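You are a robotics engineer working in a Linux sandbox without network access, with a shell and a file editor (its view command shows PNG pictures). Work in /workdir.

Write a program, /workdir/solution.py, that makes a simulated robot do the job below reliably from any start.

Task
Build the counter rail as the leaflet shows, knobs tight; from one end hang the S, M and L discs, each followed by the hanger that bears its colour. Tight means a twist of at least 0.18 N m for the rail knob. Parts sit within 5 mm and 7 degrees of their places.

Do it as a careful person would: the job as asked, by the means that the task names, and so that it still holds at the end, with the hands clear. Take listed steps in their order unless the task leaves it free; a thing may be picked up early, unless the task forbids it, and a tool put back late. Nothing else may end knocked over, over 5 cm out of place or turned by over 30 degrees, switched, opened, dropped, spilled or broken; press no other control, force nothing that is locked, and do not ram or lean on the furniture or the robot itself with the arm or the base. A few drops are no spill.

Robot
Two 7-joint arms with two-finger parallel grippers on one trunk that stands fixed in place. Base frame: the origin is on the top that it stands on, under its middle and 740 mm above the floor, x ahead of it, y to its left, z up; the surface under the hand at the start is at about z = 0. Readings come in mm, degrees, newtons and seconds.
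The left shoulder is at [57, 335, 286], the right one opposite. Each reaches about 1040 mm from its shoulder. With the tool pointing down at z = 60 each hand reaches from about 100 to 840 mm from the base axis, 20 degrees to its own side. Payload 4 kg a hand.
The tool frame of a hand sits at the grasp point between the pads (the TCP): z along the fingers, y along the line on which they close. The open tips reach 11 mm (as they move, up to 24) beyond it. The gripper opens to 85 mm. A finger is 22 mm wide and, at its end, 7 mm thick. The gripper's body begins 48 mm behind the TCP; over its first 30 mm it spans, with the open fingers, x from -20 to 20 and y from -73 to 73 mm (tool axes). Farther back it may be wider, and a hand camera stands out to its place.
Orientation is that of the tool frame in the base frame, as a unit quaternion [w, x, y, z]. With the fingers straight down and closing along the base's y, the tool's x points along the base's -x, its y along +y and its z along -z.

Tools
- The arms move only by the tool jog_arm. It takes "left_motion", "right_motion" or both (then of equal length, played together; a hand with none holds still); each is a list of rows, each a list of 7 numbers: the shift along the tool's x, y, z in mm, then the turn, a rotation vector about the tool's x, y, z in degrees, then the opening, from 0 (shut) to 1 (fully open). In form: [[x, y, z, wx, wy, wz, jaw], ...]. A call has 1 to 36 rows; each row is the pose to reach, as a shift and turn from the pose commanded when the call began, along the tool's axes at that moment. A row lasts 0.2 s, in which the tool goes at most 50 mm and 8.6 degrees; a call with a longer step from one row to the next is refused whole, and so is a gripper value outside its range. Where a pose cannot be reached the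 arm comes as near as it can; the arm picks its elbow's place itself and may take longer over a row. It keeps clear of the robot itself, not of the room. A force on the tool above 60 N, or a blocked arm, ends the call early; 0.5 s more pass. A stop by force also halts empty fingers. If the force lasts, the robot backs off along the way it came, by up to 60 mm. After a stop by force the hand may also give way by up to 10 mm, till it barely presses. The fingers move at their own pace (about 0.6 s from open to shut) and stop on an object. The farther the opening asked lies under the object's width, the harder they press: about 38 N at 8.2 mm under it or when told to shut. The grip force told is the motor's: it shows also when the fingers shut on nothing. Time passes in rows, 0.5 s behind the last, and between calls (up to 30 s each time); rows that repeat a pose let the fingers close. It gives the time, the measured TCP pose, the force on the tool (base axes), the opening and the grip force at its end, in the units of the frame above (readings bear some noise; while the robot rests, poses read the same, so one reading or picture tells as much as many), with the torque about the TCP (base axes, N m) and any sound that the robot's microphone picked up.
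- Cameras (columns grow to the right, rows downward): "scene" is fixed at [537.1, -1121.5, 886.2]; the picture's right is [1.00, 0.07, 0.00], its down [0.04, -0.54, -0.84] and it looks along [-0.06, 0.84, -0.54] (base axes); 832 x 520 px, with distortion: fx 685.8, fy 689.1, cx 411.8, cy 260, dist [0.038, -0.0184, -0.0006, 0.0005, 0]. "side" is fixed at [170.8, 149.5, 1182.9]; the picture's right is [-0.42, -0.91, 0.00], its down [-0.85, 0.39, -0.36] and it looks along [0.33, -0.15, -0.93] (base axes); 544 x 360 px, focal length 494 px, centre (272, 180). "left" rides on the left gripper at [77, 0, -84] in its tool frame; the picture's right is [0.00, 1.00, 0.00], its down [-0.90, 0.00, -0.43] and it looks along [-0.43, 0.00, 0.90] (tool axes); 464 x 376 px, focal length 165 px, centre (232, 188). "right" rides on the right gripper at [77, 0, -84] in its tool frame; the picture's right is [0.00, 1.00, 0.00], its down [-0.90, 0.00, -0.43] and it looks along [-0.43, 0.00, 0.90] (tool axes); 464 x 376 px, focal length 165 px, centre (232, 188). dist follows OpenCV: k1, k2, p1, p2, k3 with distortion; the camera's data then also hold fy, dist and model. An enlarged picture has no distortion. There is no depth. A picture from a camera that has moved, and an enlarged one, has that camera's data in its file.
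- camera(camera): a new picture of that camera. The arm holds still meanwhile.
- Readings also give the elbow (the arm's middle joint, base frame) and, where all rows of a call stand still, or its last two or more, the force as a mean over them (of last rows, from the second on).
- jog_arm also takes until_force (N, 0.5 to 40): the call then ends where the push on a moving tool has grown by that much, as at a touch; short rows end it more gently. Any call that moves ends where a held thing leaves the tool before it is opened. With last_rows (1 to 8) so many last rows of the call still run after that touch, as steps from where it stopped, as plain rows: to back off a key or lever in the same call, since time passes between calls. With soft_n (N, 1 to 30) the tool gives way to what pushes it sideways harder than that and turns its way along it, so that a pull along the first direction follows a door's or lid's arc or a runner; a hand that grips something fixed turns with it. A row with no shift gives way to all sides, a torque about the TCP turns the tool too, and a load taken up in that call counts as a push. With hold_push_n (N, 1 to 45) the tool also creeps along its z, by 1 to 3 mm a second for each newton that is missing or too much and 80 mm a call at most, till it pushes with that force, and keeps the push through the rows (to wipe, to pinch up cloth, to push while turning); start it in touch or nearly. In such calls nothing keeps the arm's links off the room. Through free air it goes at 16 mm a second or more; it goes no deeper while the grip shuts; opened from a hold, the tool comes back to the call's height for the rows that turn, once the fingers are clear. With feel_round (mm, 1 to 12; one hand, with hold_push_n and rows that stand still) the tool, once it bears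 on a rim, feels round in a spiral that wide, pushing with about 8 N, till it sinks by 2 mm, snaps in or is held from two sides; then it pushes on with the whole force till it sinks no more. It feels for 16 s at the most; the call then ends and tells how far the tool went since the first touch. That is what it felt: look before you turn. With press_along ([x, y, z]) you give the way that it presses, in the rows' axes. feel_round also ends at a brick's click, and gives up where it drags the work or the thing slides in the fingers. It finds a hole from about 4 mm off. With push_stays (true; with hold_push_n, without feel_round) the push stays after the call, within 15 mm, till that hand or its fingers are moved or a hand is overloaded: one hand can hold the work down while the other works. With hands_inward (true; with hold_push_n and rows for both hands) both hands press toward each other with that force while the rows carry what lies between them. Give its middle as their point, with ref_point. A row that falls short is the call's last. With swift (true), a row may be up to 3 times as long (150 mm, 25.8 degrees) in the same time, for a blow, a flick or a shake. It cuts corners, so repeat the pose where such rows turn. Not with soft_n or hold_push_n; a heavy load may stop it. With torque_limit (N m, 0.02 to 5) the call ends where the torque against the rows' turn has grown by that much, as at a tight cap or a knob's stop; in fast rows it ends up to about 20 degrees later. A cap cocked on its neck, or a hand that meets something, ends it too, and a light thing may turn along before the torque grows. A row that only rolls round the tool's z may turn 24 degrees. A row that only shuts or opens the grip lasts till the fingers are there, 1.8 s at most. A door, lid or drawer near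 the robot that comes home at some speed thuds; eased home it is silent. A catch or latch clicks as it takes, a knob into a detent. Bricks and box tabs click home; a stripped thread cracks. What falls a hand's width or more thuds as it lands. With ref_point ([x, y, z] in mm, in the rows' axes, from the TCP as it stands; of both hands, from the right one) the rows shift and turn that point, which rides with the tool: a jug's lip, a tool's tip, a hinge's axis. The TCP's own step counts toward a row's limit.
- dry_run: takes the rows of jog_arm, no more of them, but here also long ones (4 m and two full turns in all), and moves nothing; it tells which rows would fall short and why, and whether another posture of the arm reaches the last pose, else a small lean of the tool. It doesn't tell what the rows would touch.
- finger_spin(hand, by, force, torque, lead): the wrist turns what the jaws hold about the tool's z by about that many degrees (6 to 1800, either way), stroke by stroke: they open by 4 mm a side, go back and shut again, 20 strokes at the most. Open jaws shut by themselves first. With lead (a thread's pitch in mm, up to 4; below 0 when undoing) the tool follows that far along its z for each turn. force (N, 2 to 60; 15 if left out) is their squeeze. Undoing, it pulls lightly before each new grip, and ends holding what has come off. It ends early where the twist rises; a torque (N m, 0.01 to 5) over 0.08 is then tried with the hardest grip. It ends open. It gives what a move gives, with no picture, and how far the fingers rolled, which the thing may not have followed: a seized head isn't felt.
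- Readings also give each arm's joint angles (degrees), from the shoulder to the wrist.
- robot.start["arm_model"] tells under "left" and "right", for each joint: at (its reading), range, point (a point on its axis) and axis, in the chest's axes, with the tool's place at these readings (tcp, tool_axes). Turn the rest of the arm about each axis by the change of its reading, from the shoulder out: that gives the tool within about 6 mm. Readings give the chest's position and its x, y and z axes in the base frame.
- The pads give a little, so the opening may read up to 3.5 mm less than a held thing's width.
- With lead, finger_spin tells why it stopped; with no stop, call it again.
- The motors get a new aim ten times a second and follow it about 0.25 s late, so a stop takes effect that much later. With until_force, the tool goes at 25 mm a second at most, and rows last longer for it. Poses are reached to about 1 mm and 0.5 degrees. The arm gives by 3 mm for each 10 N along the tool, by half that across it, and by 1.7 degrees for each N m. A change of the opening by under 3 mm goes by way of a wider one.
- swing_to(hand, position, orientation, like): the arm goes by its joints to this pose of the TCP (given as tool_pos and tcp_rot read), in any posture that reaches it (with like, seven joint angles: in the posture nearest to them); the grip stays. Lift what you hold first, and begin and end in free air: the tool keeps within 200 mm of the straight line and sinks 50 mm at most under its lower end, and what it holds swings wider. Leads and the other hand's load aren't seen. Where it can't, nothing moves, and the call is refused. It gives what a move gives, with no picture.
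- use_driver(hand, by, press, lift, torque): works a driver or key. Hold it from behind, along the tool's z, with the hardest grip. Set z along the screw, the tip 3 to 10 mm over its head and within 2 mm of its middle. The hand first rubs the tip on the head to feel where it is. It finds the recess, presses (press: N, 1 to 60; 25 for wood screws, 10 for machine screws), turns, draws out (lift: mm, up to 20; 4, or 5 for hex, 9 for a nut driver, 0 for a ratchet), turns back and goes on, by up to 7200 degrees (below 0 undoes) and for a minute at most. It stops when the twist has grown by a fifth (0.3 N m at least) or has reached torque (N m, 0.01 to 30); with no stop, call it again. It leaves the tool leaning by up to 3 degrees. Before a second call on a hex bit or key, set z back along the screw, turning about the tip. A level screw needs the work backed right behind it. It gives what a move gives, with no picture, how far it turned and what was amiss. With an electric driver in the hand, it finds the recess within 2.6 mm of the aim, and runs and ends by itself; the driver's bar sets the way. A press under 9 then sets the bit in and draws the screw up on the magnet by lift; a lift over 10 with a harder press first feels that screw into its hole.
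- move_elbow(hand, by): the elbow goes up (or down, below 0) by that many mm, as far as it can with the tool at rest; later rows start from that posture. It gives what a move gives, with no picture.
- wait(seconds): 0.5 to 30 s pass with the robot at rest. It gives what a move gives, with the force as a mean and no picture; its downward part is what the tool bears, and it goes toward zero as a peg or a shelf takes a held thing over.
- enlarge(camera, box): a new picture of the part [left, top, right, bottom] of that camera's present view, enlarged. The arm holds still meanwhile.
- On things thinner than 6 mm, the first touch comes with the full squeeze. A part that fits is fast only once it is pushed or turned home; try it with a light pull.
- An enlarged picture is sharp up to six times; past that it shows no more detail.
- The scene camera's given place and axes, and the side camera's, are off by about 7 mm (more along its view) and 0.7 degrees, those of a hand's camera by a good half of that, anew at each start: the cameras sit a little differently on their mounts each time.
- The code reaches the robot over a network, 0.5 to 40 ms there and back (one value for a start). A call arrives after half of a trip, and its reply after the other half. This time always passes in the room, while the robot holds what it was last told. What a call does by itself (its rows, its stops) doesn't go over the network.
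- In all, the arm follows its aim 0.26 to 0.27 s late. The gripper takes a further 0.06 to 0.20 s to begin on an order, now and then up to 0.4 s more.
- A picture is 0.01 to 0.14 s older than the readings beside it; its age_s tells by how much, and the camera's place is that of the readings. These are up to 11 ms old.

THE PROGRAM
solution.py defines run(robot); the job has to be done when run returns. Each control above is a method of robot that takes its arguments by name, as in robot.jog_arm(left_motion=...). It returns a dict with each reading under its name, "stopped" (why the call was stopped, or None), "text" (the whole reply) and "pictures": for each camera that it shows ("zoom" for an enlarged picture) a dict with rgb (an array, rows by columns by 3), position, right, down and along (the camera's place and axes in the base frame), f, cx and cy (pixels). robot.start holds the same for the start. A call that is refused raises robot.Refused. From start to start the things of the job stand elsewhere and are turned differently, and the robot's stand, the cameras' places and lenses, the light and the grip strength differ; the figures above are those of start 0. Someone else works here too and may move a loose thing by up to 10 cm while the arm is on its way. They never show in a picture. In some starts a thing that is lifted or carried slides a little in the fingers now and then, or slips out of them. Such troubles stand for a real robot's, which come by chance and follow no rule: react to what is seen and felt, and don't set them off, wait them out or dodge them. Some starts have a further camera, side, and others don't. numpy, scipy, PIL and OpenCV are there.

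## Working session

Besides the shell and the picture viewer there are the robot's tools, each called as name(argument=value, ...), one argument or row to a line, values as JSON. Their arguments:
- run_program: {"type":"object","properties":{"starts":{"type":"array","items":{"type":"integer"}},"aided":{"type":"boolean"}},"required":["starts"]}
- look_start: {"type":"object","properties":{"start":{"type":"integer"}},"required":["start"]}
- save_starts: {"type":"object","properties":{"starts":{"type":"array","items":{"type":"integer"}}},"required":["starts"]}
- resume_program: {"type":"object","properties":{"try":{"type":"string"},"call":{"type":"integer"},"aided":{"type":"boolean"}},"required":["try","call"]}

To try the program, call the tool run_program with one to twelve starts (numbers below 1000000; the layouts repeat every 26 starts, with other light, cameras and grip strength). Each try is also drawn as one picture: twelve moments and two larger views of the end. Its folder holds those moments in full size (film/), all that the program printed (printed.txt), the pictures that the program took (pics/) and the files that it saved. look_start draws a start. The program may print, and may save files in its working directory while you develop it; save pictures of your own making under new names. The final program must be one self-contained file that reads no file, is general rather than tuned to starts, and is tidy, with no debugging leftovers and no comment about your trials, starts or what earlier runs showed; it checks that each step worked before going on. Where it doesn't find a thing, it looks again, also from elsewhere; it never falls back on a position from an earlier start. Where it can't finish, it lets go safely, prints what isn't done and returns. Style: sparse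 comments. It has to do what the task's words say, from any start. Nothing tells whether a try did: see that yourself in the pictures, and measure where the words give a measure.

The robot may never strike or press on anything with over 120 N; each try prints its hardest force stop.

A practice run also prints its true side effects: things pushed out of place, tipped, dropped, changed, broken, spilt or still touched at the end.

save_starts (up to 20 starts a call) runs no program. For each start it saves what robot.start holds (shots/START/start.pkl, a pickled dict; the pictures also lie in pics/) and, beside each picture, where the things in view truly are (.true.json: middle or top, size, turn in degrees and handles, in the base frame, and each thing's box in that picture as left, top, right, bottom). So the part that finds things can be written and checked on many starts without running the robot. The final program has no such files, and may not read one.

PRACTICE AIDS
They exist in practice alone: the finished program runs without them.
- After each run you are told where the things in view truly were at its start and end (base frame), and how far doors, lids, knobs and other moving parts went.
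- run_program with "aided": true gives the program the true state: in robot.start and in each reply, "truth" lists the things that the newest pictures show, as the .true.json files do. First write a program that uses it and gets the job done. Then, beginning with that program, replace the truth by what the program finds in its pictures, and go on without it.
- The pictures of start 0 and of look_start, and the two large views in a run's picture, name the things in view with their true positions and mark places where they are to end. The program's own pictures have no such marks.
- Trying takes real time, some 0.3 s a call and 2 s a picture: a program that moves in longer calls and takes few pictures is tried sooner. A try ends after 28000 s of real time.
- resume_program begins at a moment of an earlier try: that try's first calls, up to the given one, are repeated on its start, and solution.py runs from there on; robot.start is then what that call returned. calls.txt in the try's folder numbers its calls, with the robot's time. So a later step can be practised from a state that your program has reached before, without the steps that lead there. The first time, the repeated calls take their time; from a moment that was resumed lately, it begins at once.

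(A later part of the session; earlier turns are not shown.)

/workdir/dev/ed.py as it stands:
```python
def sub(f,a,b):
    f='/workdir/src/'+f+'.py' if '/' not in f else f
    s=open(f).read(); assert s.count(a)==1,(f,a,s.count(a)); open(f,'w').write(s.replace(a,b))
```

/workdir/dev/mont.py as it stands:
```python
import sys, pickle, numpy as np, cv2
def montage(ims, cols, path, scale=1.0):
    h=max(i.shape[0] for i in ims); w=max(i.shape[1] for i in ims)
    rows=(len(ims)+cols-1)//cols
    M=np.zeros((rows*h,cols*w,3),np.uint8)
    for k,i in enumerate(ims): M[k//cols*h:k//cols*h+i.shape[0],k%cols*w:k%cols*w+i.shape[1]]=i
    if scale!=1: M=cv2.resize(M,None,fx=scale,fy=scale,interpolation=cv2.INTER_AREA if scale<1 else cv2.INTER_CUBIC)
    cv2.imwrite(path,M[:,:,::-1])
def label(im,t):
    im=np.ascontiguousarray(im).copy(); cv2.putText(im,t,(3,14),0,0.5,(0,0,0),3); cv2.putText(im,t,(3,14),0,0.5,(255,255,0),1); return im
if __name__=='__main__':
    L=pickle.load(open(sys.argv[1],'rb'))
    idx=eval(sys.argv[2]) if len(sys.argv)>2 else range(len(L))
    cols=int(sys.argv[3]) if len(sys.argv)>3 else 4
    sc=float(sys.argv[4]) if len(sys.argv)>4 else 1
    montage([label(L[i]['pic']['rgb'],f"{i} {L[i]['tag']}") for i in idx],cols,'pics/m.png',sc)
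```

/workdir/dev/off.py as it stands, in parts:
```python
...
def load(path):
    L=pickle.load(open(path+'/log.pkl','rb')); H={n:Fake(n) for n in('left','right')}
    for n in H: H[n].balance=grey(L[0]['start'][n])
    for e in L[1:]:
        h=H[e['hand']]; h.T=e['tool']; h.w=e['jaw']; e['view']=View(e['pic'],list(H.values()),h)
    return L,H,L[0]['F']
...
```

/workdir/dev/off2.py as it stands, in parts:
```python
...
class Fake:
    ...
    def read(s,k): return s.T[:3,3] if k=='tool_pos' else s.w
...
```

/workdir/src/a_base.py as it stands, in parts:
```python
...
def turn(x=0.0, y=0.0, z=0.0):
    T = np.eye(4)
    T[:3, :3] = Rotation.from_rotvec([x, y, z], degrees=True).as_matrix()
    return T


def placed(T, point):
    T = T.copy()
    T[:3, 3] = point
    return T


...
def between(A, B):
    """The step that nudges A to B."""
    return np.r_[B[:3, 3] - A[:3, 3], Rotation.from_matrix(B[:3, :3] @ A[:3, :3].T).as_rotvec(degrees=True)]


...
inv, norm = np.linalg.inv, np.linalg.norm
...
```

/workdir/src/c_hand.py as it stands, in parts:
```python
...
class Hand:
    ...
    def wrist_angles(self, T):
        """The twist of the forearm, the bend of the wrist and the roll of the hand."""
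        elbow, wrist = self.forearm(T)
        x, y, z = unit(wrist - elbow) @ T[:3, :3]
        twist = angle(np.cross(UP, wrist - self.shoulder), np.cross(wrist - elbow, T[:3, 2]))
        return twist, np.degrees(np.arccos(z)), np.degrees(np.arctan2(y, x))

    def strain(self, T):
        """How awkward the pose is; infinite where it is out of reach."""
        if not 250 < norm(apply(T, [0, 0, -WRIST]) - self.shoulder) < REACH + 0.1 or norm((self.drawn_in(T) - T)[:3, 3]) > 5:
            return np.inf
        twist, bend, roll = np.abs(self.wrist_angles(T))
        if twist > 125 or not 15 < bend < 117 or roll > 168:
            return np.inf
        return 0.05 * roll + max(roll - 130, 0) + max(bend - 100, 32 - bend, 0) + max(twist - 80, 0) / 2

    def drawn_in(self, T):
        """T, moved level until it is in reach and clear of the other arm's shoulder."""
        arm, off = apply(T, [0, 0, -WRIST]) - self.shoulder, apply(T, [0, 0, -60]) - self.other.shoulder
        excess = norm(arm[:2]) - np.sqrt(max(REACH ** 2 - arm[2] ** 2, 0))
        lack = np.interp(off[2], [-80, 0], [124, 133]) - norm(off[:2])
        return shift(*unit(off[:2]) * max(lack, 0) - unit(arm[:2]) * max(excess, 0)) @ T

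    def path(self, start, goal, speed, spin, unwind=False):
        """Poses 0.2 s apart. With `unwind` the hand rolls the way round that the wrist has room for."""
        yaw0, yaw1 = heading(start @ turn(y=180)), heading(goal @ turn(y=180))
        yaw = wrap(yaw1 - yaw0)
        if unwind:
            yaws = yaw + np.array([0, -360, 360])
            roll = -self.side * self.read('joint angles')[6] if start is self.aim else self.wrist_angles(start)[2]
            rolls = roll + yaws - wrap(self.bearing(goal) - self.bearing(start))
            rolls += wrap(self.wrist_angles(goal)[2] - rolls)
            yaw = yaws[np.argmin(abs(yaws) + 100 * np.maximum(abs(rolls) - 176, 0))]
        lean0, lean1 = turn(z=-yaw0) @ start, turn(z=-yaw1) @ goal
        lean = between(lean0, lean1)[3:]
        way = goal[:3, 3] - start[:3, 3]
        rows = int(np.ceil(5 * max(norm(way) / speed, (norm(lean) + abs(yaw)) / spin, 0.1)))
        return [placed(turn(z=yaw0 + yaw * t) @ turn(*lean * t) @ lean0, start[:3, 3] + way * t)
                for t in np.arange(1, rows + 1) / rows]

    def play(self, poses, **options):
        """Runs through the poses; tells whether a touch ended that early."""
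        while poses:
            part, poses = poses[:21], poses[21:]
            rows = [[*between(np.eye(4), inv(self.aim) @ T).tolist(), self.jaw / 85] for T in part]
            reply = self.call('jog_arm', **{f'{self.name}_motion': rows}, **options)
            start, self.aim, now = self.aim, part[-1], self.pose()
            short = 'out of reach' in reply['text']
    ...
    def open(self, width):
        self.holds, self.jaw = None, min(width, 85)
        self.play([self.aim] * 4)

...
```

```bash
cd /workdir; cat src/e_job.py
```

```text
# Finding things

POSTS = {'left': shift(220, 190, 345) @ down(210), 'right': shift(-330, -340, 400) @ turn(z=25) @ turn(y=-60) @ down(180)}
RIGHT_STANDS = [shift(-200, -60, 320) @ down(60), shift(-200, -40, 320) @ turn(x=-20) @ down(170), shift(-160, -60, 320) @ down(260)]
LEFT_STANDS = [shift(330, 210, 345) @ turn(x=-15) @ down(130), shift(360, 60, 345) @ down(90), shift(150, 70, 330) @ turn(y=-28) @ down(90),
               shift(200, -30, 345) @ down(90), shift(20, -110, 320) @ turn(x=-10) @ down(90), shift(-180, -30, 345) @ down(90),
               shift(-360, 40, 345) @ down(90), shift(-200, 130, 345) @ turn(y=25) @ down(90), shift(-100, 0, 320) @ turn(y=-22) @ down(20),
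               shift(0, 80, 345) @ down(90), shift(60, 0, 320) @ turn(x=-22) @ down(190)]
INKS = ('blue', 'green', 'red', 'yellow', 'dark', 'metal', 'plumb')
HOVER = 70


class Job:
    def __init__(self, robot):
        self.readings = dict(robot.start)
        self.hands = self.left, self.right = [Hand(robot, name, self.readings) for name in ('left', 'right')]
        self.left.other, self.right.other = self.right, self.left
        self.uprights, self.knobs = ([kind(f'{side} {kind.__name__.lower()}', x) for side, x in zip(('first', 'second'), SOCKETS)] for kind in (Upright, Knob))
        self.bar, self.discs, self.hangers = Bar('bar', 0), [Disc(colour) for colour in ('yellow', 'green', 'red')], []
        self.foot, self.fixtures, self.tight = None, None, set()

    @property
    def parts(self):
        return [*self.uprights, self.bar, *self.knobs, *self.discs, *self.hangers]

    def lost(self):
        return [part for part in self.parts if part.pose is None]

    def find_foot(self):
        """Finds the foot and calibrates the hand cameras on it; gives the views of the kit taken on the way."""
        owners = {hand.name: hand for hand in self.hands}
        views = [View(picture, self.hands, owners.get(name)) for name, picture in self.readings['pictures'].items()]
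        for hand in self.hands:
            hand.travel(at_height(hand.aim, 345))
        for attempt in range(3):
            foot = Survey(views, shift(550) @ turn(z=90), ['wood']).search(FOOT, 0)[0][0]
            foot = foot @ turn(z=180 * (foot[:2, 1] @ foot[:2, 3] > 0))
            sockets, kit = [], []
            for hand, stand in [(self.right, T) for T in RIGHT_STANDS + [POSTS['right']]] + [(self.left, T) for T in LEFT_STANDS]:
                hand.travel(foot @ shift(y=-15 * attempt) @ stand)
                hand.rest()
                kit += self.overview(hand)
                if -350 < stand[0, 3] < 300:
                    sockets += [hand.look(apply(foot, point), size + 30 * attempt) for point, size in FOOT.close_ups]
            try:
                self.foot = calibrate(self.hands, foot, sockets)
                return kit
            except Trouble:
                views += kit
                self.left.travel(foot @ LEFT_STANDS[0])
        raise Trouble('the foot was not found')

    def find_kit(self):
        views = self.find_foot()
        self.fixtures = apply(self.foot, np.vstack([FOOT_BLOCK, LEAFLET]))
        survey = Survey(views, self.foot, INKS)
        self.seek(survey, trusting=True)
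        for _ in range(2):
            if self.lost():
                self.resurvey()
        if self.lost():
            raise Trouble(f'the {self.lost()[0].name} was not found')
        views += [self.right.look(disc.pose[:3, 3], 125) for disc in self.discs]
        merits = {disc: letter_merits(disc, views) for disc in self.discs}
        self.discs = max(itertools.permutations(self.discs), key=lambda discs: sum(merits[disc][letter] for disc, letter in zip(discs, 'SML')))
        note('letters', None, str([(disc.colour, [round(float(m), 2) for m in merits[disc].values()]) for disc in self.discs]))
        for disc, span, x, next_x in zip(self.discs, (107, 122, 137), NOTCHES[::2], NOTCHES[1::2]):
            disc.station = x
            self.hangers.append(Hanger(disc.colour, span, next_x))
        self.seek(survey, trusting=True)
        self.fixtures = np.vstack([self.fixtures] + [apply(part.pose, part.holder) for part in self.parts if part.pose is not None])

    def overview(self, hand):
        return [hand.look(), hand.look(apply(hand.pose(), [0, 0, 320]), 520)]

    def resurvey(self, stands=LEFT_STANDS):
        """Looks over the table again, and seeks each part that is not where it was."""
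        self.park(self.right)
        views = self.overview(self.right)
        for stand in stands:
            self.go(self.left, self.foot @ stand)
            self.left.rest()
            views += self.overview(self.left)
        for part in self.parts:
            fast = self.in_place(part) and (part in self.uprights or self.tight and part in (self.bar, *self.knobs))
            if part.pose is not None and not fast:
                pose, score = fit(part.shape, [part.pose], views[1::2], (2, 2, 2, 2, 2, 2))
                note('still', part, pose, score)
                if score < part.sure or norm(pose[:3, 3] - part.pose[:3, 3]) > 3:
                    self.inspect(part, part.pose)
        if self.lost() and stands is LEFT_STANDS:
            self.seek(Survey(views, self.foot, INKS))

    def guesses(self, survey, part, height=None):
        """The likeliest poses of the part in the survey, as (merit, support, pose)."""
        views, spread = survey.views[1::2], (6, 6, 6, 6, 6, 10) if height is None else (6, 6, 2, 2, 2, 10)
        twins = part.shape.twins[0] if isinstance(part, (Upright, Hanger)) else [np.eye(4)]
        trials = [(*fit(part.shape, [pose @ twin for twin in twins], views, spread), merit) for pose, merit in survey.search(part.shape, height)]
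        trials = sorted(trials, key=lambda trial: -trial[1] ** 2 * trial[2])[:3]
        trials = [(*settle(part.shape, pose, views, spread), merit) for pose, _, merit in trials]
        return [(merit * score ** 2, score, pose) for pose, score, merit in trials]

    def seek(self, survey, trusting=False):
        """Finds the lost parts. With `trusting`, a clear match of a part that stands as in the kit needs no closer look."""
        survey.erase(FOOT, self.foot)
        for part in self.parts:
            if part.pose is not None:
                survey.erase(part.shape, part.pose)
        for part in self.lost() if trusting else ():
            _, score, pose = max(self.guesses(survey, part, part.stowed), key=lambda guess: guess[0])
            note('seek', part, pose, score)
            if score > part.sure + 0.03:
                part.pose = pose
                survey.erase(part.shape, pose)
        for part in self.lost():
            tried = []
            for _, score, pose in sorted(self.guesses(survey, part, part.stowed) + self.guesses(survey, part), key=lambda guess: -guess[0]):
                note('guess', part, pose, score)
                points = apply(pose, part.shape.points)
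                if all(tree.query(points)[0].mean() > 5 for tree in tried) and self.inspect(part, pose):
                    survey.erase(part.shape, part.pose)
                    break
                tried.append(cKDTree(points))
        for pair in (self.uprights, self.knobs):
            if not any(part.pose is None or self.in_place(part) for part in pair):
                pair[0].pose, pair[1].pose = sorted((part.pose for part in pair), key=lambda T: (inv(self.foot) @ T)[0, 3])

    def vantage(self, hand, part, azimuth):
        """A free pose from which the hand's camera sees the part from about that side, or None."""
        point, options = apply(part.pose, part.shape.points.mean(0)), []
        room, around = self.room(hand), self.room(hand, part)
        lowest = 260 if self.lost() or not self.hangers else 0
        for distance, slant, aside in itertools.product((230, 320, 420), (50, 35, 20), (0, -30, 30)):
            side = turn(z=azimuth + aside)
            way = (side @ turn(y=slant))[:3, 2]
            hidden = around.near(point + np.outer(range(25, distance, 6), way), 8)
            for lean, yaw in itertools.product((0, 20, 40), range(0, 360, 45)):
                tool = side @ turn(y=lean) @ down(yaw)
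                tool = placed(tool, point + distance * way - apply(tool, CAMERA[:3, 3]))
                x, y, z = apply(inv(tool @ CAMERA), point)
                if abs(x) < 0.7 * z and -0.7 * z < y < 0.1 * z and tool[2, 3] > lowest:
                    options.append((distance / 5 - slant + abs(aside) / 2 + lean / 3 + 100 * hidden + hand.strain(tool), tool))
        options.sort(key=lambda option: option[0])
        return next((tool for cost, tool in options if cost < np.inf and all(room.free(shift(z=up) @ tool, 85, 25) for up in (0, 70, 140))), None)

    def inspect(self, part, guess):
        """Looks at a likely place from several sides; sets the part's pose, and tells whether it is there."""
        part.pose, views, sides = guess, [], [0, 90, 180, 270]
        for hand in self.hands:
            for side in list(sides) if len(sides) > 1 else ():
                self.park(hand.other)
                tool = self.vantage(hand, part, side)
                if tool is not None:
                    self.go(hand, tool)
                    hand.rest()
                    views += self.close_views(part, [hand])
                    sides.remove(side)
        pose, score = settle(part.shape, guess, views, (5, 5, 5, 4, 4, 4), part.shape.twins) if views else (None, 0)
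        for _ in range(2 * (part in self.knobs and score > 0)):
            pose, score = fit(KNOB, knob_poses(pose, views), views, (3, 3, 3, 2, 2, 2))
        note('inspect', part, pose, score, views)
        part.pose = pose if score > part.sure else None
        return score > part.sure

    def close_views(self, part, hands=None):
        spots = [(apply(part.pose, point), size) for point, size in part.shape.close_ups]
        return [hand.look(point, size) for hand in hands or self.hands for point, size in spots if hand.faces(point)]

    def spot(self, part, spread=(4, 4, 1.5, 3, 3, 5), hands=None, count=5, axes=np.eye(4)):
        """Measures a part that is at rest; gives how far it is from where it was thought to be."""
        views = self.close_views(part, hands)
        pose, score = fit(part.shape, scattered(part.pose, spread, count, axes), views, spread, axes) if views else (None, 0)
        note('spot', part, pose, score, views)
        if score < part.sure:
            part.pose = None
            raise Trouble(f'the {part.name} is not where it was')
        moved, part.pose = norm(pose[:3, 3] - part.pose[:3, 3]), pose
        return moved

    def feel(self, part):
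        """Measures how the part sits in the fingers, where it may have slid or swung."""
        hand = part.hand
        hand.rest()
        tool, spread = hand.pose(), (4, 0.7, 4, 0.7, 5 if part.swings else 0.1, 1)
        part.pose = tool @ part.held
        views = self.close_views(part)
        fall = tool[:3, 1] * tool[2, 1] - UP
        slides = [shift(*fall * by) @ part.pose for by in (0, 7, 14, 22, 30)]
        swings = [tool @ turn(y=swing) @ inv(tool) @ T for T in slides[:2] for swing in part.swings]
        pose, score = fit(part.shape, slides + swings, views, spread, tool)
        if score < part.sure + 0.1:
            swings = [tool @ turn(y=swing) @ inv(tool) @ T for T in slides for swing in range(-96, 97, 8) if part.swings]
            pose, score = fit(part.shape, scattered(pose, (9, 1, 9, 3, spread[4], 3), 20, tool) + swings, views, spread, tool)
        note('feel', part, pose, score, views, float(hand.read('force')[2]), hand.width())
        if score < part.sure - 0.05:
            self.put_down(part)
            part.pose = None
            raise Trouble(f'the {part.name} is not seen in the hand')
        part.pose, part.held, hand.holds = pose, inv(tool) @ pose, hand.width()

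    # Moving about

    def room(self, hand, without=None, alone=False):
        points = [apply(part.pose, part.shape.points) for part in self.parts if part is not without and part.pose is not None]
        if not alone:
            points.append(apply(hand.other.aim, hand_points(round(hand.other.holds or hand.other.jaw))))
        return Room(hand, self.foot, np.vstack([self.fixtures] + points))

    def go(self, hand, goal, jaw=None):
        """Takes the hand to the goal: out, across and in. A load stays low for as long as there is room."""
        part = next((part for part in self.parts if part.hand is hand), None)
        room, load = self.room(hand, part), apply(part.held, part.shape.points[::2]) if part else np.zeros((0, 3))
        width = hand.holds or max(hand.jaw, jaw or 0)

        def clear(route, margin, sag=0):
            poses = [T for start, end in zip(route, route[1:]) for T in hand.path(start, end, 60 if margin < 10 else 100, 50, True)]
            return all(room.free(shift(z=-drop) @ hand.drawn_in(T), width, margin, load) for T in poses for drop in {0, sag})

        def way_out(T):
            steps = [(*step, up) for radius in (90, 200) for up in (0, 40) for step in arc(radius, -90, 225, 8)]
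            asides = [T, T @ shift(z=-110)] + [shift(*self.foot[:3, :3] @ step) @ T for step in steps]
            return next((aside for margin in (3, -3) for aside in asides if aside is T or hand.strain(aside) < np.inf
                         if clear([T, aside, at_height(aside, max(aside[2, 3], 480))], margin)), T)

        def in_lane(T, y):
            return shift(*self.foot[:3, 1] * (y - (inv(self.foot) @ T)[1, 3])) @ T

        def crossings():
            for height in np.arange(first[2, 3], last[2, 3] - 60, 15) if part else ():
                for y in (95, -105):
                    yield [at_height(first, height)] + [in_lane(T, y) for T in (at_height(first, height), at_height(last, height), last)]
            for height in np.arange(max(first[2, 3], last[2, 3]), 560, 15):
                yield [at_height(first, height), at_height(last, height)]

        first, last = way_out(hand.aim), way_out(goal)
        across = next((route for route in crossings() if clear(route, 22, 15 if part else 0) and clear([route[-1], last], -3)), None)
        if across is None:
            raise Trouble('there is no clear way')
        for end in (first, *across, last, goal):
            if end is across[-1] and jaw:
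                hand.jaw = jaw
            if norm(between(hand.aim, hand.drawn_in(end))) > 0.5:
                poses = hand.way(hand.aim, end)
                roomy = [room.free(T, width, 12, load) for T in [hand.aim] + poses]
                for fast, run in itertools.groupby(zip(poses, roomy, roomy[1:]), lambda step: step[1] and step[2]):
                    if hand.play([T for T, _, _ in run], **{} if fast else {'until_force': 10}):
                        raise Trouble('the hand met something on its way')

    def park(self, hand):
        post = self.foot @ POSTS[hand.name]
        if norm(between(hand.aim, hand.drawn_in(post))) > 5:
< truncated lines 254-280 >
...seats that look alike, the one that suits the left arm best with the part held so; None if none does."""
        options = []
        for yaw in part.turns:
            seat = self.seat(part) @ turn(z=yaw)
            tools = [seat @ T @ inv(held) for T in (*part.approach(), shift(z=part.play))]
            options.append((max(map(self.left.strain, [*map(self.left.drawn_in, tools[:-6]), *tools[-6:]])), seat, tools))
        return next((seat for strain, seat, tools in sorted(options, key=lambda option: option[0])
                     if strain < np.inf and all(room.free(tool, part.grasps[0].width + 10, margin) for tool in tools)), None)

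    # Picking up and regrasping

    def wishes(self, part):
        """(hand, grasps, test of a grasp), those first that leave the fewest regrasps before the part can be mounted."""
        room, every = self.room(self.left, part, alone=True), part.grasps + part.spare

        @functools.cache
        def mountable(grasp):
            return self.best_seat(part, inv(grasp.tool), room, 1) is not None

        def passable(grasp):
            return part not in self.knobs and any(agree(grasp, last) and mountable(last) for last in part.grasps)

        wishes = [(self.left, part.grasps, mountable), (self.right, every, passable), (self.left, every, bool), (self.right, every, bool)]
        return [wish for wish in wishes if wish[0] is not part.hand]

    def opening(self, part, grasp, room):
        """How wide the fingers may be on their way to the grasp; None if they don't fit there."""
        tool = part.pose @ grasp.tool
        if part.hand and not agree(Grasp(inv(part.held), part.hand.holds, part.hand.holds + 12), grasp):
            return None
        return next((gap for gap in (grasp.gap, grasp.width + 8) if room.free(tool, grasp.width + 1, -0.5)
                     and all(room.free(tool @ shift(z=-back), gap, min(back / 8 - 0.5, 3)) for back in (0, 20, 45, HOVER))), None)

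    def choose(self, part):
        """The best (hand, grasp, opening) for taking the part."""
        for hand, grasps, suits in self.wishes(part):
            options, room = [], self.room(hand, alone=not part.hand)
            for grasp in grasps:
                tool = part.pose @ grasp.tool
                lean, failures = angle(tool[:3, 2], -UP), sum(norm(between(tool, other)) < 12 for other in part.failed)
                if lean < (105 if part.hand else 72) and failures < 2:
                    strain = max(hand.strain(tool), hand.strain(hand.drawn_in(tool @ shift(z=-HOVER))))
                    options.append((grasp.cost + strain + 30 * failures + lean ** 2 / (400 if part.hand else 100), grasp))
            for cost, grasp in sorted(options, key=lambda option: option[0]):
                gap = self.opening(part, grasp, room) if cost < np.inf else None
                if gap and suits(grasp):
                    return hand, grasp, gap
        raise Trouble(f'the {part.name} cannot be reached')

    def pick(self, part):
        """Takes the part from where it lies, or from the other hand."""
        giver = part.hand
        for _ in range(5):
            hand, grasp, gap = self.choose(part)
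            note('choose', part, hand.name, part.pose @ grasp.tool, grasp.width, grasp.cost)
            part.failed.append(part.pose @ grasp.tool)
            if not giver:
                self.park(hand.other)
            self.go(hand, part.pose @ grasp.tool @ shift(z=-HOVER), gap)
            hand.rest()
            if self.spot(part, (4, 4, 4 if giver else 1.5, 3, 3, 5)) < 5:
                tool = hand.drawn_in(part.pose @ grasp.tool)
                hand.swing(hand.drawn_in(tool @ shift(z=-HOVER)))
                if hand.touch(tool, 8, speed=25):
                    if norm(hand.aim[:3, 3] - tool[:3, 3]) > 4:
                        raise Trouble('the fingers met something')
                    hand.move(hand.aim @ shift(z=-1))
                if self.spot(part, (1.5, 1.5, 0.3, 0.5, 0.5, 1), [hand], 2, hand.aim) < 2.5:
                    break
                hand.move(hand.drawn_in(hand.aim @ shift(z=-HOVER)))
            part.failed.pop()
        else:
            raise Trouble(f'the {part.name} does not keep still')
        pose, part.pose = part.pose, None
        hand.grip(grasp.width)
        part.pose, part.hand, part.grasp, part.held = pose, hand, grasp, inv(hand.pose()) @ pose
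        part.held[1, 3] = inv(grasp.tool)[1, 3]
        part.failed.pop()
        if giver:
            self.withdraw(giver, 12)
            return self.park(giver)
        others = cKDTree(np.vstack([apply(other.pose, other.shape.points) for other in self.parts if other is not part]))
        rising = np.vstack([apply(shift(z=up) @ pose, part.shape.points) for up in np.arange(18, part.lift, 4)])
        lift = part.lift if others.query(rising, distance_upper_bound=3)[0].min() > 3 else 13
        if hand.touch(hand.drawn_in(shift(z=lift) @ hand.aim), 12, speed=25):
            raise Trouble(f'the {part.name} is caught')

    def withdraw(self, hand, room):
        hand.open(hand.width() + room)
        hand.move(hand.drawn_in(hand.aim @ shift(z=-HOVER)))
        hand.rest()

    def release(self, part, room=14):
        hand, part.hand = part.hand, None
        part.pose = hand.pose() @ part.held
        self.withdraw(hand, room)

    def meeting(self, part, grasp):
        """The pose of the part, over the rail, that suits both the hand that holds it and the one that is to take it."""
        giver = part.hand
        tools = {giver: inv(part.held), giver.other: grasp.tool}
        facing = aligned(tools[self.right][:3, 2] - tools[self.left][:3, 2], [0, 1, 0]) @ shift(*-tools[giver][:3, 3])
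        options = []
        for x, z, yaw, roll, pitch in itertools.product((0, -80), (340, 400, 450), (0, -30, 30), (0, -25, 25), range(0, 360, 30)):
            pose = shift(self.foot[0, 3] + x, 0, z) @ turn(z=yaw) @ turn(x=roll) @ turn(y=pitch) @ facing
            leans = np.array([angle((pose @ tool)[:3, 2], -UP) for tool in tools.values()])
            if leans.max() < 100:
                strain = sum(hand.strain(pose @ tool @ shift(z=-back)) for hand, tool in tools.items() for back in (0, HOVER))
                options.append((strain + z / 10 + (leans ** 2).sum() / 400, pose))
        rooms, load = {hand: self.room(hand, part, alone=True) for hand in self.hands}, apply(part.held, part.shape.points)
        return next((pose for cost, pose in sorted(options, key=lambda option: option[0]) if cost < np.inf
                     and all(rooms[hand].free(pose @ tool, 85, 40, load[:None if hand is giver else 0]) for hand, tool in tools.items())), None)

    def offer(self, part):
        """Holds the part out so that the other hand can take it by a better grasp."""
        giver = part.hand
        own = Grasp(inv(part.held), giver.holds, giver.holds + 18)
        for _, grasps, suits in self.wishes(part):
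            for grasp in sorted(grasps, key=lambda grasp: grasp.cost):
                pose = self.meeting(part, grasp) if agree(own, grasp) and part.admits(grasp) and suits(grasp) else None
                if pose is not None:
                    note('offer', part, giver.name, pose @ own.tool, pose @ grasp.tool)
                    self.go(giver, pose @ own.tool)
                    return self.feel(part)
        raise Trouble(f'the {part.name} cannot be handed over')

    def put_down(self, part):
        """Sets the part on a free place of the board within easy reach; a knob as nearly upright as the hand can lean."""
        hand, room = part.hand, self.room(part.hand, part)
        load = apply(part.held, part.shape.points)
        wanted = placed(aligned(part.pose[:3, 2], UP) @ hand.aim if part in self.knobs else hand.aim, [0, 0, 0])
        axis, lean = unit(np.cross(wanted[:3, 2], -UP)), angle(wanted[:3, 2], -UP)
        spots = sorted(apply(self.foot, grid(range(-360, 361, 30), (-120, -100, -20, 100), [BOARD])), key=lambda spot: norm(spot - part.pose[:3, 3]))
        spots = [spot for spot in spots if not room.near(spot, 45) and self.left.strain(placed(down(self.left.bearing(shift(*spot)) + 180), spot + 120 * UP)) < np.inf]

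        def fits(hand, tool):
            return all(room.free(T, part.grasp.gap, 3) and hand.strain(T) < 40 for T in (tool, tool @ shift(z=-HOVER)))

        for most, spot, yaw in itertools.product((68, 58, 48, 30, 0), spots, sorted(range(-150, 181, 30), key=abs)):
            level = turn(z=yaw) @ turn(*axis * max(lean - most, 0)) @ wanted
            points = apply(level, load)
            tool = shift(*spot - [*points[:, :2].mean(0), points[:, 2].min()]) @ level
            again = shift(*spot + 14 * UP) @ turn(z=yaw + 180) @ turn(*axis * (lean - 45)) @ wanted @ shift(z=-20)
            if fits(hand, shift(z=4) @ tool) and (lean < most + 10 or any(fits(self.left, again @ turn(z=flip)) for flip in (0, 180))):
                if all(room.free(shift(z=up) @ tool, hand.holds, 3, load) for up in (4, 40, 100, 160)):
                    note('put', part, tool @ part.held, lean, most)
                    self.go(hand, shift(z=30) @ tool)
                    hand.touch(shift(z=-6) @ tool, 3, speed=20)
                    self.release(part, 20)
                    if part in self.knobs and lean > 30:
                        self.inspect(part, part.pose)
                    return
        raise Trouble('there is no free place')

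    # Mounting

    def lower(self, part, seat):
        """Lowers the part into its seat by feel, and tries a little to the side where it sticks."""
        hand, rng = self.left, np.random.default_rng(1)
        for attempt, aside in enumerate([(0, 0)] * 2 + [*arc(1.5, 0, 300, 6), *arc(2.8, 30, 330, 6)]):
            twist = rng.choice([-0.3, 0, 0.3]) * (attempt > 1)
            target = seat @ shift(*aside) @ turn(z=twist) @ inv(part.held)
            hand.move(at_height(target, hand.aim[2, 3]))
            hand.touch(shift(z=-5) @ target, part.push)
            gap = hand.pose()[2, 3] - target[2, 3]
            note('lower', part, hand.pose() @ part.held, attempt, gap)
            if gap < part.play:
                return
            hand.move(shift(z=7) @ hand.aim, speed=25)
            hand.swing(hand.aim)
            if attempt % 4 == 0:
                self.feel(part)
        if part in self.knobs:
            self.put_down(part)
            part.pose = None
        raise Trouble(f'the {part.name} does not go in')

    def tighten(self, knob):
        hand = self.left
        for _ in range(2):
            hand.play([hand.aim @ knob.held @ turn(z=-10 * k) @ inv(knob.held) for k in range(1, 16)], hold_push_n=4)
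        knob.held = inv(hand.pose()) @ placed(hand.pose() @ knob.held, [*self.seat(knob)[:2, 3], (hand.pose() @ knob.held)[2, 3]])
        for _ in range(6):
            reply = hand.call('finger_spin', hand=hand.name, by=1800, lead=1.0, force=20, torque=0.28)
            hand.aim, hand.holds = hand.pose(), None
            note('spin', knob, hand.aim @ knob.held, reply['text'].splitlines()[-1][-110:])
            if 'rose to the torque asked for' in reply['text']:
                self.tight.add(knob)
                break

    def mount(self, part, seat):
        hand = self.left
        if part in self.knobs:
            part.held = placed(turn(y=180), part.held[:3, 3])
            seat = placed(turn(z=hand.bearing(seat) - 25), seat[:3, 3])
        way = [seat @ T for T in part.approach()]
        gaps = [norm(between(inv(seat) @ T, inv(seat) @ part.pose)[1:]) for T in way]
        if part in self.hangers and min(gaps) < 40 and abs((inv(self.foot) @ part.pose)[0, 3]) < SOCKETS[1]:
            way = way[np.argmin(gaps):]
        else:
            self.go(hand, way[0] @ inv(part.held))
        if len(way) > 5:
            self.feel(part)
        for pose in way[:-4]:
            hand.move(hand.drawn_in(pose @ inv(part.held)), speed=90, spin=20)
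        hand.swing(hand.aim)
        self.feel(part)
        if part in self.knobs:
            part.held = placed(turn(y=180), part.held[:3, 3])
        for pose in way[-4:]:
            if hand.touch(pose @ inv(part.held), 5, speed=20):
                note('touched', part, hand.pose() @ part.held)
        self.lower(part, seat)
        if part in self.knobs:
            self.tighten(part)
        self.release(part)
        self.spot(part, (2, 2, 4, 3, 3, 4))

    def advance(self, part):
        """One step toward mounting the part, from whatever state it is in."""
        if not part.hand:
            if self.lost():
                return self.resurvey()
            self.pick(part)
        self.feel(part)
        if part.hand is self.left and part.grasp in part.grasps:
            seat = self.best_seat(part, part.held, self.room(self.left, part, alone=True), -4)
            if seat is not None:
                self.park(self.right)
                return self.mount(part, seat)
        if part in self.knobs:
            return self.put_down(part)
        self.park(part.hand.other)
        self.offer(part)
        self.pick(part)

    def recover(self, part):
        """Finds out which hand still holds the part, and opens the others a little."""
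        for hand in self.hands:
            if part.hand is hand and hand.width() > 2:
                hand.holds = hand.width()
                continue
            if part.hand is hand:
                part.hand = part.pose = None
            if hand.jaw == 0:
                hand.open(hand.width() + 16)

    def build(self):
        self.find_kit()
        steps, checked = collections.Counter(), False
        while True:
            part = next((part for part in self.parts if not self.in_place(part)), None)
            if part is None and checked:
                return
            steps[part] += 1
            if steps[part] > 14:
                raise Trouble('it does not get any further')
            try:
                if part is None:
                    self.resurvey(LEFT_STANDS[-3:])
                else:
                    self.advance(part)
                checked = part is None
            except Trouble as trouble:
                print(f'{part.name if part else "last look"}: {trouble}')
                self.recover(part or self.bar)

    def leave(self):
        """Sets down what a hand still holds, and takes the hands away."""
        for part in self.parts:
            if part.hand:
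                part.pose = part.hand.pose() @ part.held
                self.put_down(part)
        for hand in self.hands if self.fixtures is not None else ():
            self.park(hand)


def run(robot):
    job = Job(robot)
    for stage in (job.build, job.leave):
        try:
            stage()
        except Trouble as trouble:
            print(f'Stopped, as {trouble}.')
    undone = [part.name for part in job.parts if not job.in_place(part)] + ['hangers'] * (not job.hangers)
    print('Not done: ' + ', '.join(undone) if undone else 'The rail is built and hung.')
```

```bash
cd /workdir; sed -n 248,285p src/e_job.py; echo ------; cat dev/mock.py; echo ------; cat dev/trace.py; echo -----; cat dev/drop1.py; echo ----; cat dev/ed.py; cat mk.sh; ls dev runs
```

```text
                    if hand.play([T for T, _, _ in run], **{} if fast else {'until_force': 10}):
                        raise Trouble('the hand met something on its way')

    def park(self, hand):
        post = self.foot @ POSTS[hand.name]
        if norm(between(hand.aim, hand.drawn_in(post))) > 5:
            self.go(hand, post)
            hand.rest()

    def seat(self, part):
        """Where the part belongs, given how the parts under it stand."""
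        x, y, yaw = part.station, 0, 0
        tops = [(inv(self.foot) @ upright.pose)[:2, 3] for upright in self.uprights if upright.pose is not None]
        if part is self.bar:
            (x, y), yaw = np.mean(tops, 0), np.degrees(np.arctan2(*(tops[1] - tops[0])[::-1]))
        elif part in self.knobs:
            x, y = tops[self.knobs.index(part)]
        elif part not in self.uprights:
            bar = inv(self.foot) @ self.bar.pose
            yaw = wrap(2 * heading(bar)) / 2
            x, y, _ = apply(placed(turn(z=yaw), bar[:3, 3]), [x, 0, 0])
        return self.foot @ shift(x, y, part.seated) @ turn(z=yaw)

    def in_place(self, part):
        if part.pose is None or part.hand or part.station is None:
            return False
        seat = self.foot @ shift(part.station, 0, part.seated)
        errors = [between(seat @ turn(z=yaw), part.pose) for yaw in part.turns]
        askew = min(norm(error[3:]) for error in errors)
        return norm(errors[0][:3]) < 4.2 and (part in self.tight if part in self.knobs else askew < 6)

    def best_seat(self, part, held, room, margin):
        """Of the seats that look alike, the one that suits the left arm best with the part held so; None if none does."""
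        options = []
        for yaw in part.turns:
            seat = self.seat(part) @ turn(z=yaw)
            tools = [seat @ T @ inv(held) for T in (*part.approach(), shift(z=part.play))]
            options.append((max(map(self.left.strain, [*map(self.left.drawn_in, tools[:-6]), *tools[-6:]])), seat, tools))
------
exec(open('/workdir/dev/off2.py').read())
import random
NOTES=[]
def note(w,p,*r): NOTES.append((w,p.name if p else None,r))
class Rob:
    class Refused(Exception): pass
    def __init__(s):
        s.start={'chest position':[0,0,286],'t':0,'pictures':{n:{'rgb':np.ones((376,464,3))} for n in('left','right')}}
        for n,y in(('left',500),('right',-200)): s.start.update({f'{n}_tool_pos':[420,y,340],f'{n}_tcp_rot':[0,0,1,0],f'{n}_joint angles':[0]*7,f'{n}_gripper_width':85,f'{n}_force':[0,0,0]})
WARN=[]
def setpose(h,T):
    h.readings[f'{h.name}_tool_pos']=T[:3,3]; h.readings[f'{h.name}_tcp_rot']=np.roll(Rotation.from_matrix(T[:3,:3]).as_quat(),1)
    tw,b,r=h.wrist_angles(T); old=-h.side*h.read('joint angles')[6]; r=old+wrap(r-old) if getattr(h,'init',0) else r; h.init=1
    h.readings[f'{h.name}_joint angles']=[0]*6+[-h.side*r]
    L=norm(apply(T,[0,0,-WRIST])-h.shoulder)
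    if abs(r)>178 or b>120 or b<10 or tw>150 or L>715: WARN.append((h.name,int(tw),int(b),int(r),int(L)))
def play(h,poses,**o):
    for T in poses: setpose(h,T); h.aim=T; h.readings['t']+=.2
    if h.jaw: h.readings[f'{h.name}_gripper_width']=h.jaw
    return False
def grip(h,w): h.jaw=0.; h.holds=w; h.readings[f'{h.name}_gripper_width']=w
Hand.play=play; Hand.grip=grip; Hand.swing=lambda h,g,like=None: play(h,[g])
Job.spot=lambda s,p,*a,**k:0
def feel(s,p): p.pose=p.hand.pose()@p.held
Job.feel=feel; Job.tighten=lambda s,k:s.tight.add(k)
def lower(s,p,seat): s.left.move(seat@inv(p.held))
Job.lower=lower
def inspect(s,p,T): p.pose=placed(np.eye(4),T[:3,3]) if angle(T[:3,2],UP)<28 else placed(aligned(UP,unit(T[:3,2]*[1,1,0])),[*T[:2,3],25])
Job.inspect=inspect
_go=Job.go
def go(s,h,g,jaw=None):
    n=len(WARN); a=h.aim; _go(s,h,g,jaw)
    if len(WARN)>n: WARN[n:]=[(w,'from',between(down(0),a).round().tolist(),'to',between(down(0),g).round().tolist()) for w in WARN[n:]]
Job.go=go
_rel=Job.release
def release(s,p,room=14):
    h=p.hand; lo=apply(h.aim@p.held,p.shape.points)[:,2].min()
    if lo<BOARD: h.move(shift(z=BOARD-lo)@h.aim)
    _rel(s,p,room)
Job.release=release
def make(near,upto):
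    j=Job(Rob()); F=j.foot=(shift(452.6,-.2) if near else shift(487.8,35.1))@turn(z=45)
    for d,x in zip(j.discs,NOTCHES[::2]): d.station=x
    j.hangers=[Hanger(d.colour,s,x) for d,s,x in zip(j.discs,(107,122,137),NOTCHES[1::2])]
    for p,xy in zip(j.parts,[(280,80),(370,80),(0,-130),(280,-125),(370,-125),(385,-20),(275,-20),(330,-20),(-334,-20),(-389,-20),(-279,-20)]): p.pose=F@shift(*xy,p.stowed)
    j.fixtures=np.vstack([apply(F,np.vstack([FOOT_BLOCK,LEAFLET]))]+[apply(p.pose,p.holder) for p in j.parts])
    for p in j.parts[:upto]:
        p.pose=F@shift(p.station,0,p.seated)
        if p in j.knobs: j.tight.add(p)
    for h,T in((j.left,LEFT_STANDS[-1]),(j.right,POSTS['right'])): h.aim=h.drawn_in(F@T); setpose(h,h.aim)
    return j
def rest(j,p,rng):
    room=j.room(j.left,p,True)
    while 1:
        R={Upright:lambda:turn(y=90)@turn(z=90*rng.randrange(4)),Bar:lambda:turn(x=rng.choice([90,180,270])),Knob:lambda:turn(x=rng.choice([90,120,153,180])),
           Disc:lambda:turn(y=rng.choice([90,-90])),Hanger:lambda:turn(y=rng.choice([90,-90]))}[type(p)]()
        yaw=rng.uniform(0,360) if p is not j.bar else rng.gauss(0,6)
        T=j.foot@shift(rng.uniform(-400,400) if p in j.hangers else rng.uniform(-260,420),rng.uniform(-190,130))@turn(z=yaw)@R
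        P=apply(T,p.shape.points); T[2,3]+=(room.ground(P)-P[:,2]).max(); P=apply(T,p.shape.points); L=apply(inv(j.foot),P)
        g=room.ground(P)
        if not room.near(P,1.5) and L[:,1].max()<140 and L[:,1].min()>-215 and (g==g.max()).mean()>.5: return T
def drive(j,p):
    for _ in range(6):
        if j.in_place(p): return 'ok'
        if p.pose is None:
            T=[r[0] for w,n,r in NOTES if w=='put'][-1]; p.pose=placed(np.eye(4),T[:3,3]) if angle(T[:3,2],UP)<28 else placed(aligned(UP,unit(T[:3,2]*[1,1,0])),[*T[:2,3],25])
        try: j.advance(p)
        except Trouble as t: return str(t)
    return 'loop'
def story(): return ' '.join({'choose':lambda r:f'{r[0][0]}{r[2]:.0f}/{angle(r[1][:3,2],-UP):.0f}','offer':lambda r:'>','put':lambda r:f'put{r[1]:.0f}/{r[2]}'}[w](r) for w,n,r in NOTES if w in('choose','offer','put'))
if __name__=='__main__':
    if sys.argv[1]=='nom':
        for near in(0,1):
            j=make(near,0)
            for p in j.parts:
                NOTES.clear(); WARN.clear(); t=time.time(); t0=j.readings['t']; r=drive(j,p); print(near,p.name,r,story(),f'{time.time()-t:.1f}s',int(j.readings['t']-t0),WARN[:1])
    else:
        for k in eval(sys.argv[1]):
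            for seed in range(int(sys.argv[2]),int(sys.argv[3])):
                rng=random.Random(seed*20+k); j=make(seed%3==0,k); p=j.parts[k]; p.pose=T=rest(j,p,rng)
                NOTES.clear(); WARN.clear(); t=time.time(); r=drive(j,p)
                print(k,seed,p.name,j and apply(inv(j.foot),apply(T,p.shape.points.mean(0))).round(),r,story(),f'{time.time()-t:.0f}s',WARN[len(WARN)//2:][:1] or '')
------


import pickle, traceback, time
np.set_printoptions(suppress=True, precision=1, linewidth=220)
LOG, JOB, PICS = [], [], open('pics.bin', 'wb')
_init, _view, _run = Job.__init__, View.__init__, run
def __init(self, robot): _init(self, robot); JOB.append(self)
def __view(self, picture, hands, owner=None):
    _view(self, picture, hands, owner); self.n = len(LOG)
    at = PICS.tell(); pickle.dump(picture['rgb'], PICS); PICS.flush()
    LOG.append(dict(at=at, pic={k: v for k, v in picture.items() if k != 'rgb'}, hand=owner and owner.name, tools={h.name: (h.pose(), float(h.read('gripper_width'))) for h in hands}, t=hands[0].readings['t'], truth=hands[0].readings.get('truth')))
Job.__init__, View.__init__ = __init, __view
NOTES = []
def note(what, part, *rest):
    job = JOB[0]; out = []
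    for r in rest:
        if isinstance(r, np.ndarray) and r.shape == (4, 4): out.append(between(np.eye(4), inv(job.foot) @ r))
        elif isinstance(r, list): out.append(f'pics {r[0].n}-{r[-1].n}' if r else 'no pics')
        elif isinstance(r, (float, np.floating)): out.append(f'{r:.2f}')
        else: out.append(r)
    NOTES.append((what, getattr(part, 'name', None), [[v.n for v in r] if isinstance(r, list) else r for r in rest], len(LOG)))
    print(f"{job.readings['t']:6.0f} {what:7s}", getattr(part, 'name', part), *out)
STATES = []
def state(job):
    return dict(t=job.readings['t'], foot=job.foot, fixtures=job.fixtures, tight=[p.name for p in job.tight],
                parts=[(p.name, p.station, p.pose, p.held, p.hand and p.hand.name, None) for p in job.parts],
                hands=[{k: getattr(h, k) for k in ('aim', 'jaw', 'mount', 'holds', 'balance', 'posture')} for h in job.hands])
_advance = Job.advance
def __advance(self, part):
    STATES.append(pickle.loads(pickle.dumps(state(self)))); return _advance(self, part)
Job.advance = __advance
def run(robot):
    try: _run(robot)
    except Exception: print(traceback.format_exc())
    finally:
        job = JOB[0]
        pickle.dump(dict(log=LOG, notes=NOTES, states=STATES, foot=job.foot, mounts={h.name: (h.mount, h.balance) for h in job.hands}), open('log.pkl', 'wb'))
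        print('END', job.readings['t'], [p.name for p in job.parts if not job.in_place(p)], '\n' * 2500)
-----

import random, resource
MORE = [shift(330, 210, 345) @ turn(x=-15) @ down(130), shift(150, 70, 330) @ turn(y=-28) @ down(90), shift(400, -70, 320) @ turn(x=-18, y=-14) @ down(120),
        shift(20, -110, 320) @ turn(x=-10) @ down(90), shift(-200, 130, 345) @ turn(y=25) @ down(90), shift(-380, -130, 320) @ turn(x=-15) @ down(70)]
BACK = [shift(250, 380, 345) @ down(150), shift(0, 200, 345) @ down(100), shift(-240, 200, 345) @ down(60)]
ARM = {'rows': None}
_play = Hand.play
def __play(self, poses, **options):
    if ARM['rows'] is not None and self.holds and not options:
        if ARM['rows'] < len(poses):
            n, ARM['rows'] = ARM['rows'], None
            rows = [[*between(np.eye(4), inv(self.aim) @ T).tolist(), (0 if k < n else (self.holds + 7) / 85)] for k, T in enumerate(poses[:n + 4])]
            self.call('jog_arm', **{f'{self.name}_motion': rows[-36:]}); self.aim = poses[:n + 4][-1]
            print('FORCED DROP at', between(np.eye(4), inv(JOB[0].foot) @ poses[n])[:3])
            poses = [self.aim] * 6
        else:
            ARM['rows'] -= len(poses)
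    return _play(self, poses, **options)
Hand.play = __play
def build(job):
    rng = random.Random(str(job.readings['left_tool_pos']) + str(job.readings['right_tool_pos']))
    job.find_kit(); L = job.left
    early = rng.random() < 0.35
    hangers = job.parts[-3:]
    keep, drop = ([], [*job.uprights, job.bar, job.knobs[0], job.discs[1]]) if early else ([*job.uprights, job.bar], [*job.knobs, *rng.sample(job.discs, 2), hangers[2], hangers[0]])
    for part in keep:
        for _ in range(3):
            try:
                if not job.in_place(part): job.advance(part)
            except Trouble as t: print(t); job.recover(part, t)
    for part in drop:
        try:
            job.pick(part)
            seat = job.foot @ shift(part.station, 0, part.seated)
            seat = min((seat @ turn(z=y) for y in part.turns), key=lambda s: L.strain(s @ inv(part.held)))
            ARM['rows'] = rng.randint(0, 22)
            job.go(L, seat @ part.approach()[0] @ inv(part.held))
            L.open(60)
        except Trouble as t: print(part.name, t)
        part.hand = part.pose = L.holds = ARM['rows'] = None
        L.open(85)
    note('survey', None, len(LOG))
    job.overview(job.right)
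    for stand in LEFT_STANDS + LEFT_SLANTS + MORE + BACK:
        try: job.go(L, job.foot @ stand); L.rest(); job.overview(L)
        except Trouble as t: print('stand', between(np.eye(4), stand)[:3], t)
    seen = {}
    for e in LOG[NOTES[-1][2][0]:]:
        for t in e['truth']: seen[t['name'], tuple(np.round(np.array(t['centre']) / 15))] = t
    for t in seen.values():
        c = apply(inv(job.foot), t['centre'])
        if any(k in t['name'] for k in ('knob', 'disc', 'upright', 'bar', 'hanger')) and not any(p.pose is not None and norm((p.pose[:3, 3] - t['centre'])[:2]) < 5 for p in job.parts):
            n = len(LOG)
            for azimuth in (45, 135, 225, 315)[:4 if 'knob' in t['name'] or t['tilt'] > 5 else 0]:
                try:
                    T = job.vantage(L, np.array(t['centre'], float), azimuth)
                    if T is None: print('no vantage'); continue
                    job.go(L, T); L.rest(); L.look(np.array(t['centre']), 70 if 'knob' in t['name'] else 130 if 'disc' in t['name'] else 330)
                except Trouble as e: print('vantage', e)
            note('inspect', None, t['name'], c, t['tilt'], n, len(LOG))
    print('RSS', resource.getrusage(0).ru_maxrss // 1024, 'CPU', int(time.process_time()))
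Job.build = build
----
def sub(f,a,b):
    f='/workdir/src/'+f+'.py' if '/' not in f else f
    s=open(f).read(); assert s.count(a)==1,(f,a,s.count(a)); open(f,'w').write(s.replace(a,b))
cd /workdir; cat src/a_base.py src/b_shapes.py src/b_sight.py src/b_survey.py src/c_hand.py src/d_parts.py src/e_job.py "$@" > solution.py; python -c "import ast;exec(open('solution.py').read())" && wc -l solution.py
dev:
a1.py
base0.py
collect_job.py
collect_view.py
drop1.py
e1.py
e10.py
e11.py
e12.py
e2.py
e3.py
e4.py
e5.py
e6.py
e7.py
e8.py
e9.py
ed.py
hpath.py
ink.py
keep.py
meet.py
mock.py
mont.py
multi.py
off.py
off2.py
p1.py
r2.py
rect.py
show.py
slips.py
stat.py
sv.py
t1.py
t10.py
t11.py
t12.py
t13.py
t2.py
t3.py
t4.py
t5.py
t6.py
t7.py
t8.py
t9.py
trace.py
vis0.py

runs:
002_start0
004_start25
005_start0
016_start1
017_start0
018_start1
018_start2
018_start3
018_start4
018_start5
018_start6
019_start0
020_start10
020_start11
020_start2
020_start7
020_start8
020_start9
021_start11
021_start2
021_start8
022_start11
023_start11
024_start11
024_start12
024_start13
024_start14
024_start15
024_start16
024_start17
024_start18
024_start19
024_start20
024_start21
024_start22
025_start11
025_start15
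025_start16
025_start17
025_start18
025_start19
025_start2
025_start20
025_start21
025_start8
026_start0
027_start20
```

```bash
cd /workdir; cat > /tmp/e1.py <<'EOF'
exec(open('/workdir/dev/ed.py').read())
sub('c_hand','''        lean0, lean1 = turn(z=-yaw0) @ start, turn(z=-yaw1) @ goal
        lean = between(lean0, lean1)[3:]
        way = goal[:3, 3] - start[:3, 3]
        rows = int(np.ceil(5 * max(norm(way) / speed, (norm(lean) + abs(yaw)) / spin, 0.1)))
        return [placed(turn(z=yaw0 + yaw * t) @ turn(*lean * t) @ lean0, start[:3, 3] + way * t)
                for t in np.arange(1, rows + 1) / rows]
''','''        way = goal[:3, 3] - start[:3, 3]

        def leaning(along):
            """The hand's lean either turns along with its yaw, or keeps its direction."""
            def yawed(T, by):
                return turn(z=by) @ T if along else T @ turn(z=-by)
            lean = between(yawed(start, -yaw0), yawed(goal, -yaw1))[3:]
            rows = int(np.ceil(5 * max(norm(way) / speed, (norm(lean) + abs(yaw)) / spin, 0.1)))
            return [placed(yawed(turn(*lean * t) @ yawed(start, -yaw0), yaw0 + yaw * t), start[:3, 3] + way * t) for t in np.arange(1, rows + 1) / rows]

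        return min(map(leaning, (True, False) if abs(yaw) > 20 else [True]), key=lambda poses: max(self.overbent(T) for T in poses[::3]))
''')
sub('c_hand','''    def strain(self, T):''','''    def overbent(self, T):
        return max(abs(self.wrist_angles(self.drawn_in(T))[1] - 66) - 51, 0)

    def strain(self, T):''')
EOF
python /tmp/e1.py; sh mk.sh; sed -n 1,60p dev/off2.py; (timeout 550 python dev/mock.py nom | cut -c1-200) 
```

```text
1450 solution.py
import pickle, sys, time
sys.path.insert(0,'/workdir/dev')
from mont import montage,label
for _f in ('a_base','b_shapes','b_sight','b_survey','c_hand','d_parts','e_job'): exec(compile(open(f'/workdir/src/{_f}.py').read(),_f,'exec'))
np.set_printoptions(suppress=True,precision=1,linewidth=220)
class Fake:
    def __init__(s,name): s.name=name; s.mount=np.eye(4); s.balance=np.ones(3); s.T=shift(0,0,3000); s.w=85.
    def pose(s): return s.T
    def read(s,k): return s.T[:3,3] if k=='tool_pos' else s.w
class Log:
        d=pickle.load(open(f'/workdir/runs/{path}/log.pkl','rb')); s.path,s.states=path,d.get('states'); s.log,s.notes,s.F=d['log'],d['notes'],d['foot']
        s.H={n:Fake(n) for n in('left','right')}
        for n,h in s.H.items(): h.mount,h.balance=d['mounts'][n]
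    def __getitem__(s,i):
        e=s.log[i]
        for n,h in s.H.items(): h.T,h.w=e['tools'][n]
        pic=dict(e['pic'])
        if 'at' in e:
            f=open(f'/workdir/runs/{s.path}/pics.bin','rb'); f.seek(e['at']); pic['rgb']=pickle.load(f)
        return View(pic,list(s.H.values()),s.H.get(e['hand']))
    def loc(s,T): return between(np.eye(4),inv(s.F)@T)
    def truth(s,i,name): return [(apply(inv(s.F),t['centre']).round(1),t['yaw'],t['tilt']) for t in s.log[i]['truth'] or [] if name in t['name']]
SH={'upright':UPRIGHT,'bar':BAR,'knob':KNOB,**{c+' disc':disc_shape(c) for c in('yellow','green','red')},**{c+' hanger':hanger_shape(c,w) for c,w in(('yellow',107),('green',122),('red',137))}}
def shape_of(name): return SH.get(name) or SH[name.split()[-1]]
def draw(view,items,text='',reach=0.8):
    im=np.clip(view.rgb(),0,255).astype(np.uint8).copy()
    for shape,pose in items:
        r=view.match(shape,pose,reach)
        for (u,v),q in zip(view.project(r[:,:3]),r):
            good=q[8]*np.exp(-(q[6]/(0.45+0.8*q[7]))**2)>.4
            cv2.circle(im,(int(u*16-8),int(v*16-8)),16,(0,255,255) if good else (255,0,255),-1,cv2.LINE_AA,4)
    return label(im,text)
def note(*a): pass
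0 first upright ok l16/0 0.4s 17 []
0 second upright ok l16/0 0.4s 15 []
0 bar ok l8/0 0.4s 15 []
0 first knob ok l28/8 put8/68 l28/0 2.0s 29 []
0 second knob ok l28/16 put16/68 l28/0 2.0s 35 []
0 yellow disc ok l4/6 0.7s 23 []
0 green disc ok l4/0 0.5s 18 []
0 red disc ok l4/0 0.4s 18 []
0 yellow hanger ok l6/19 0.8s 25 []
0 green hanger ok l6/26 0.9s 26 []
0 red hanger ok l6/19 0.7s 26 []
1 first upright ok l16/0 0.4s 17 []
1 second upright ok l16/0 0.4s 15 []
1 bar ok l8/0 0.4s 15 []
1 first knob ok l28/8 put8/68 l28/0 2.2s 27 []
1 second knob ok l28/16 put16/68 l28/0 2.2s 31 []
1 yellow disc ok l4/0 0.7s 23 []
1 green disc ok l4/0 0.5s 18 []
1 red disc ok l4/0 0.4s 18 []
1 yellow hanger ok l6/26 0.9s 26 []
1 green hanger ok l6/26 1.0s 27 []
1 red hanger ok l6/19 1.0s 26 []
```

```bash
cd /workdir; python - <<'EOF'
import pickle
s=pickle.load(open('shots/0/start.pkl','rb'))
m=s['arm_model']
for j in (m['left']['joints'] if 'joints' in m['left'] else m['left']): print(j)
EOF
```

```text
at
range
point
axis
slides
tcp
tool_axes
```

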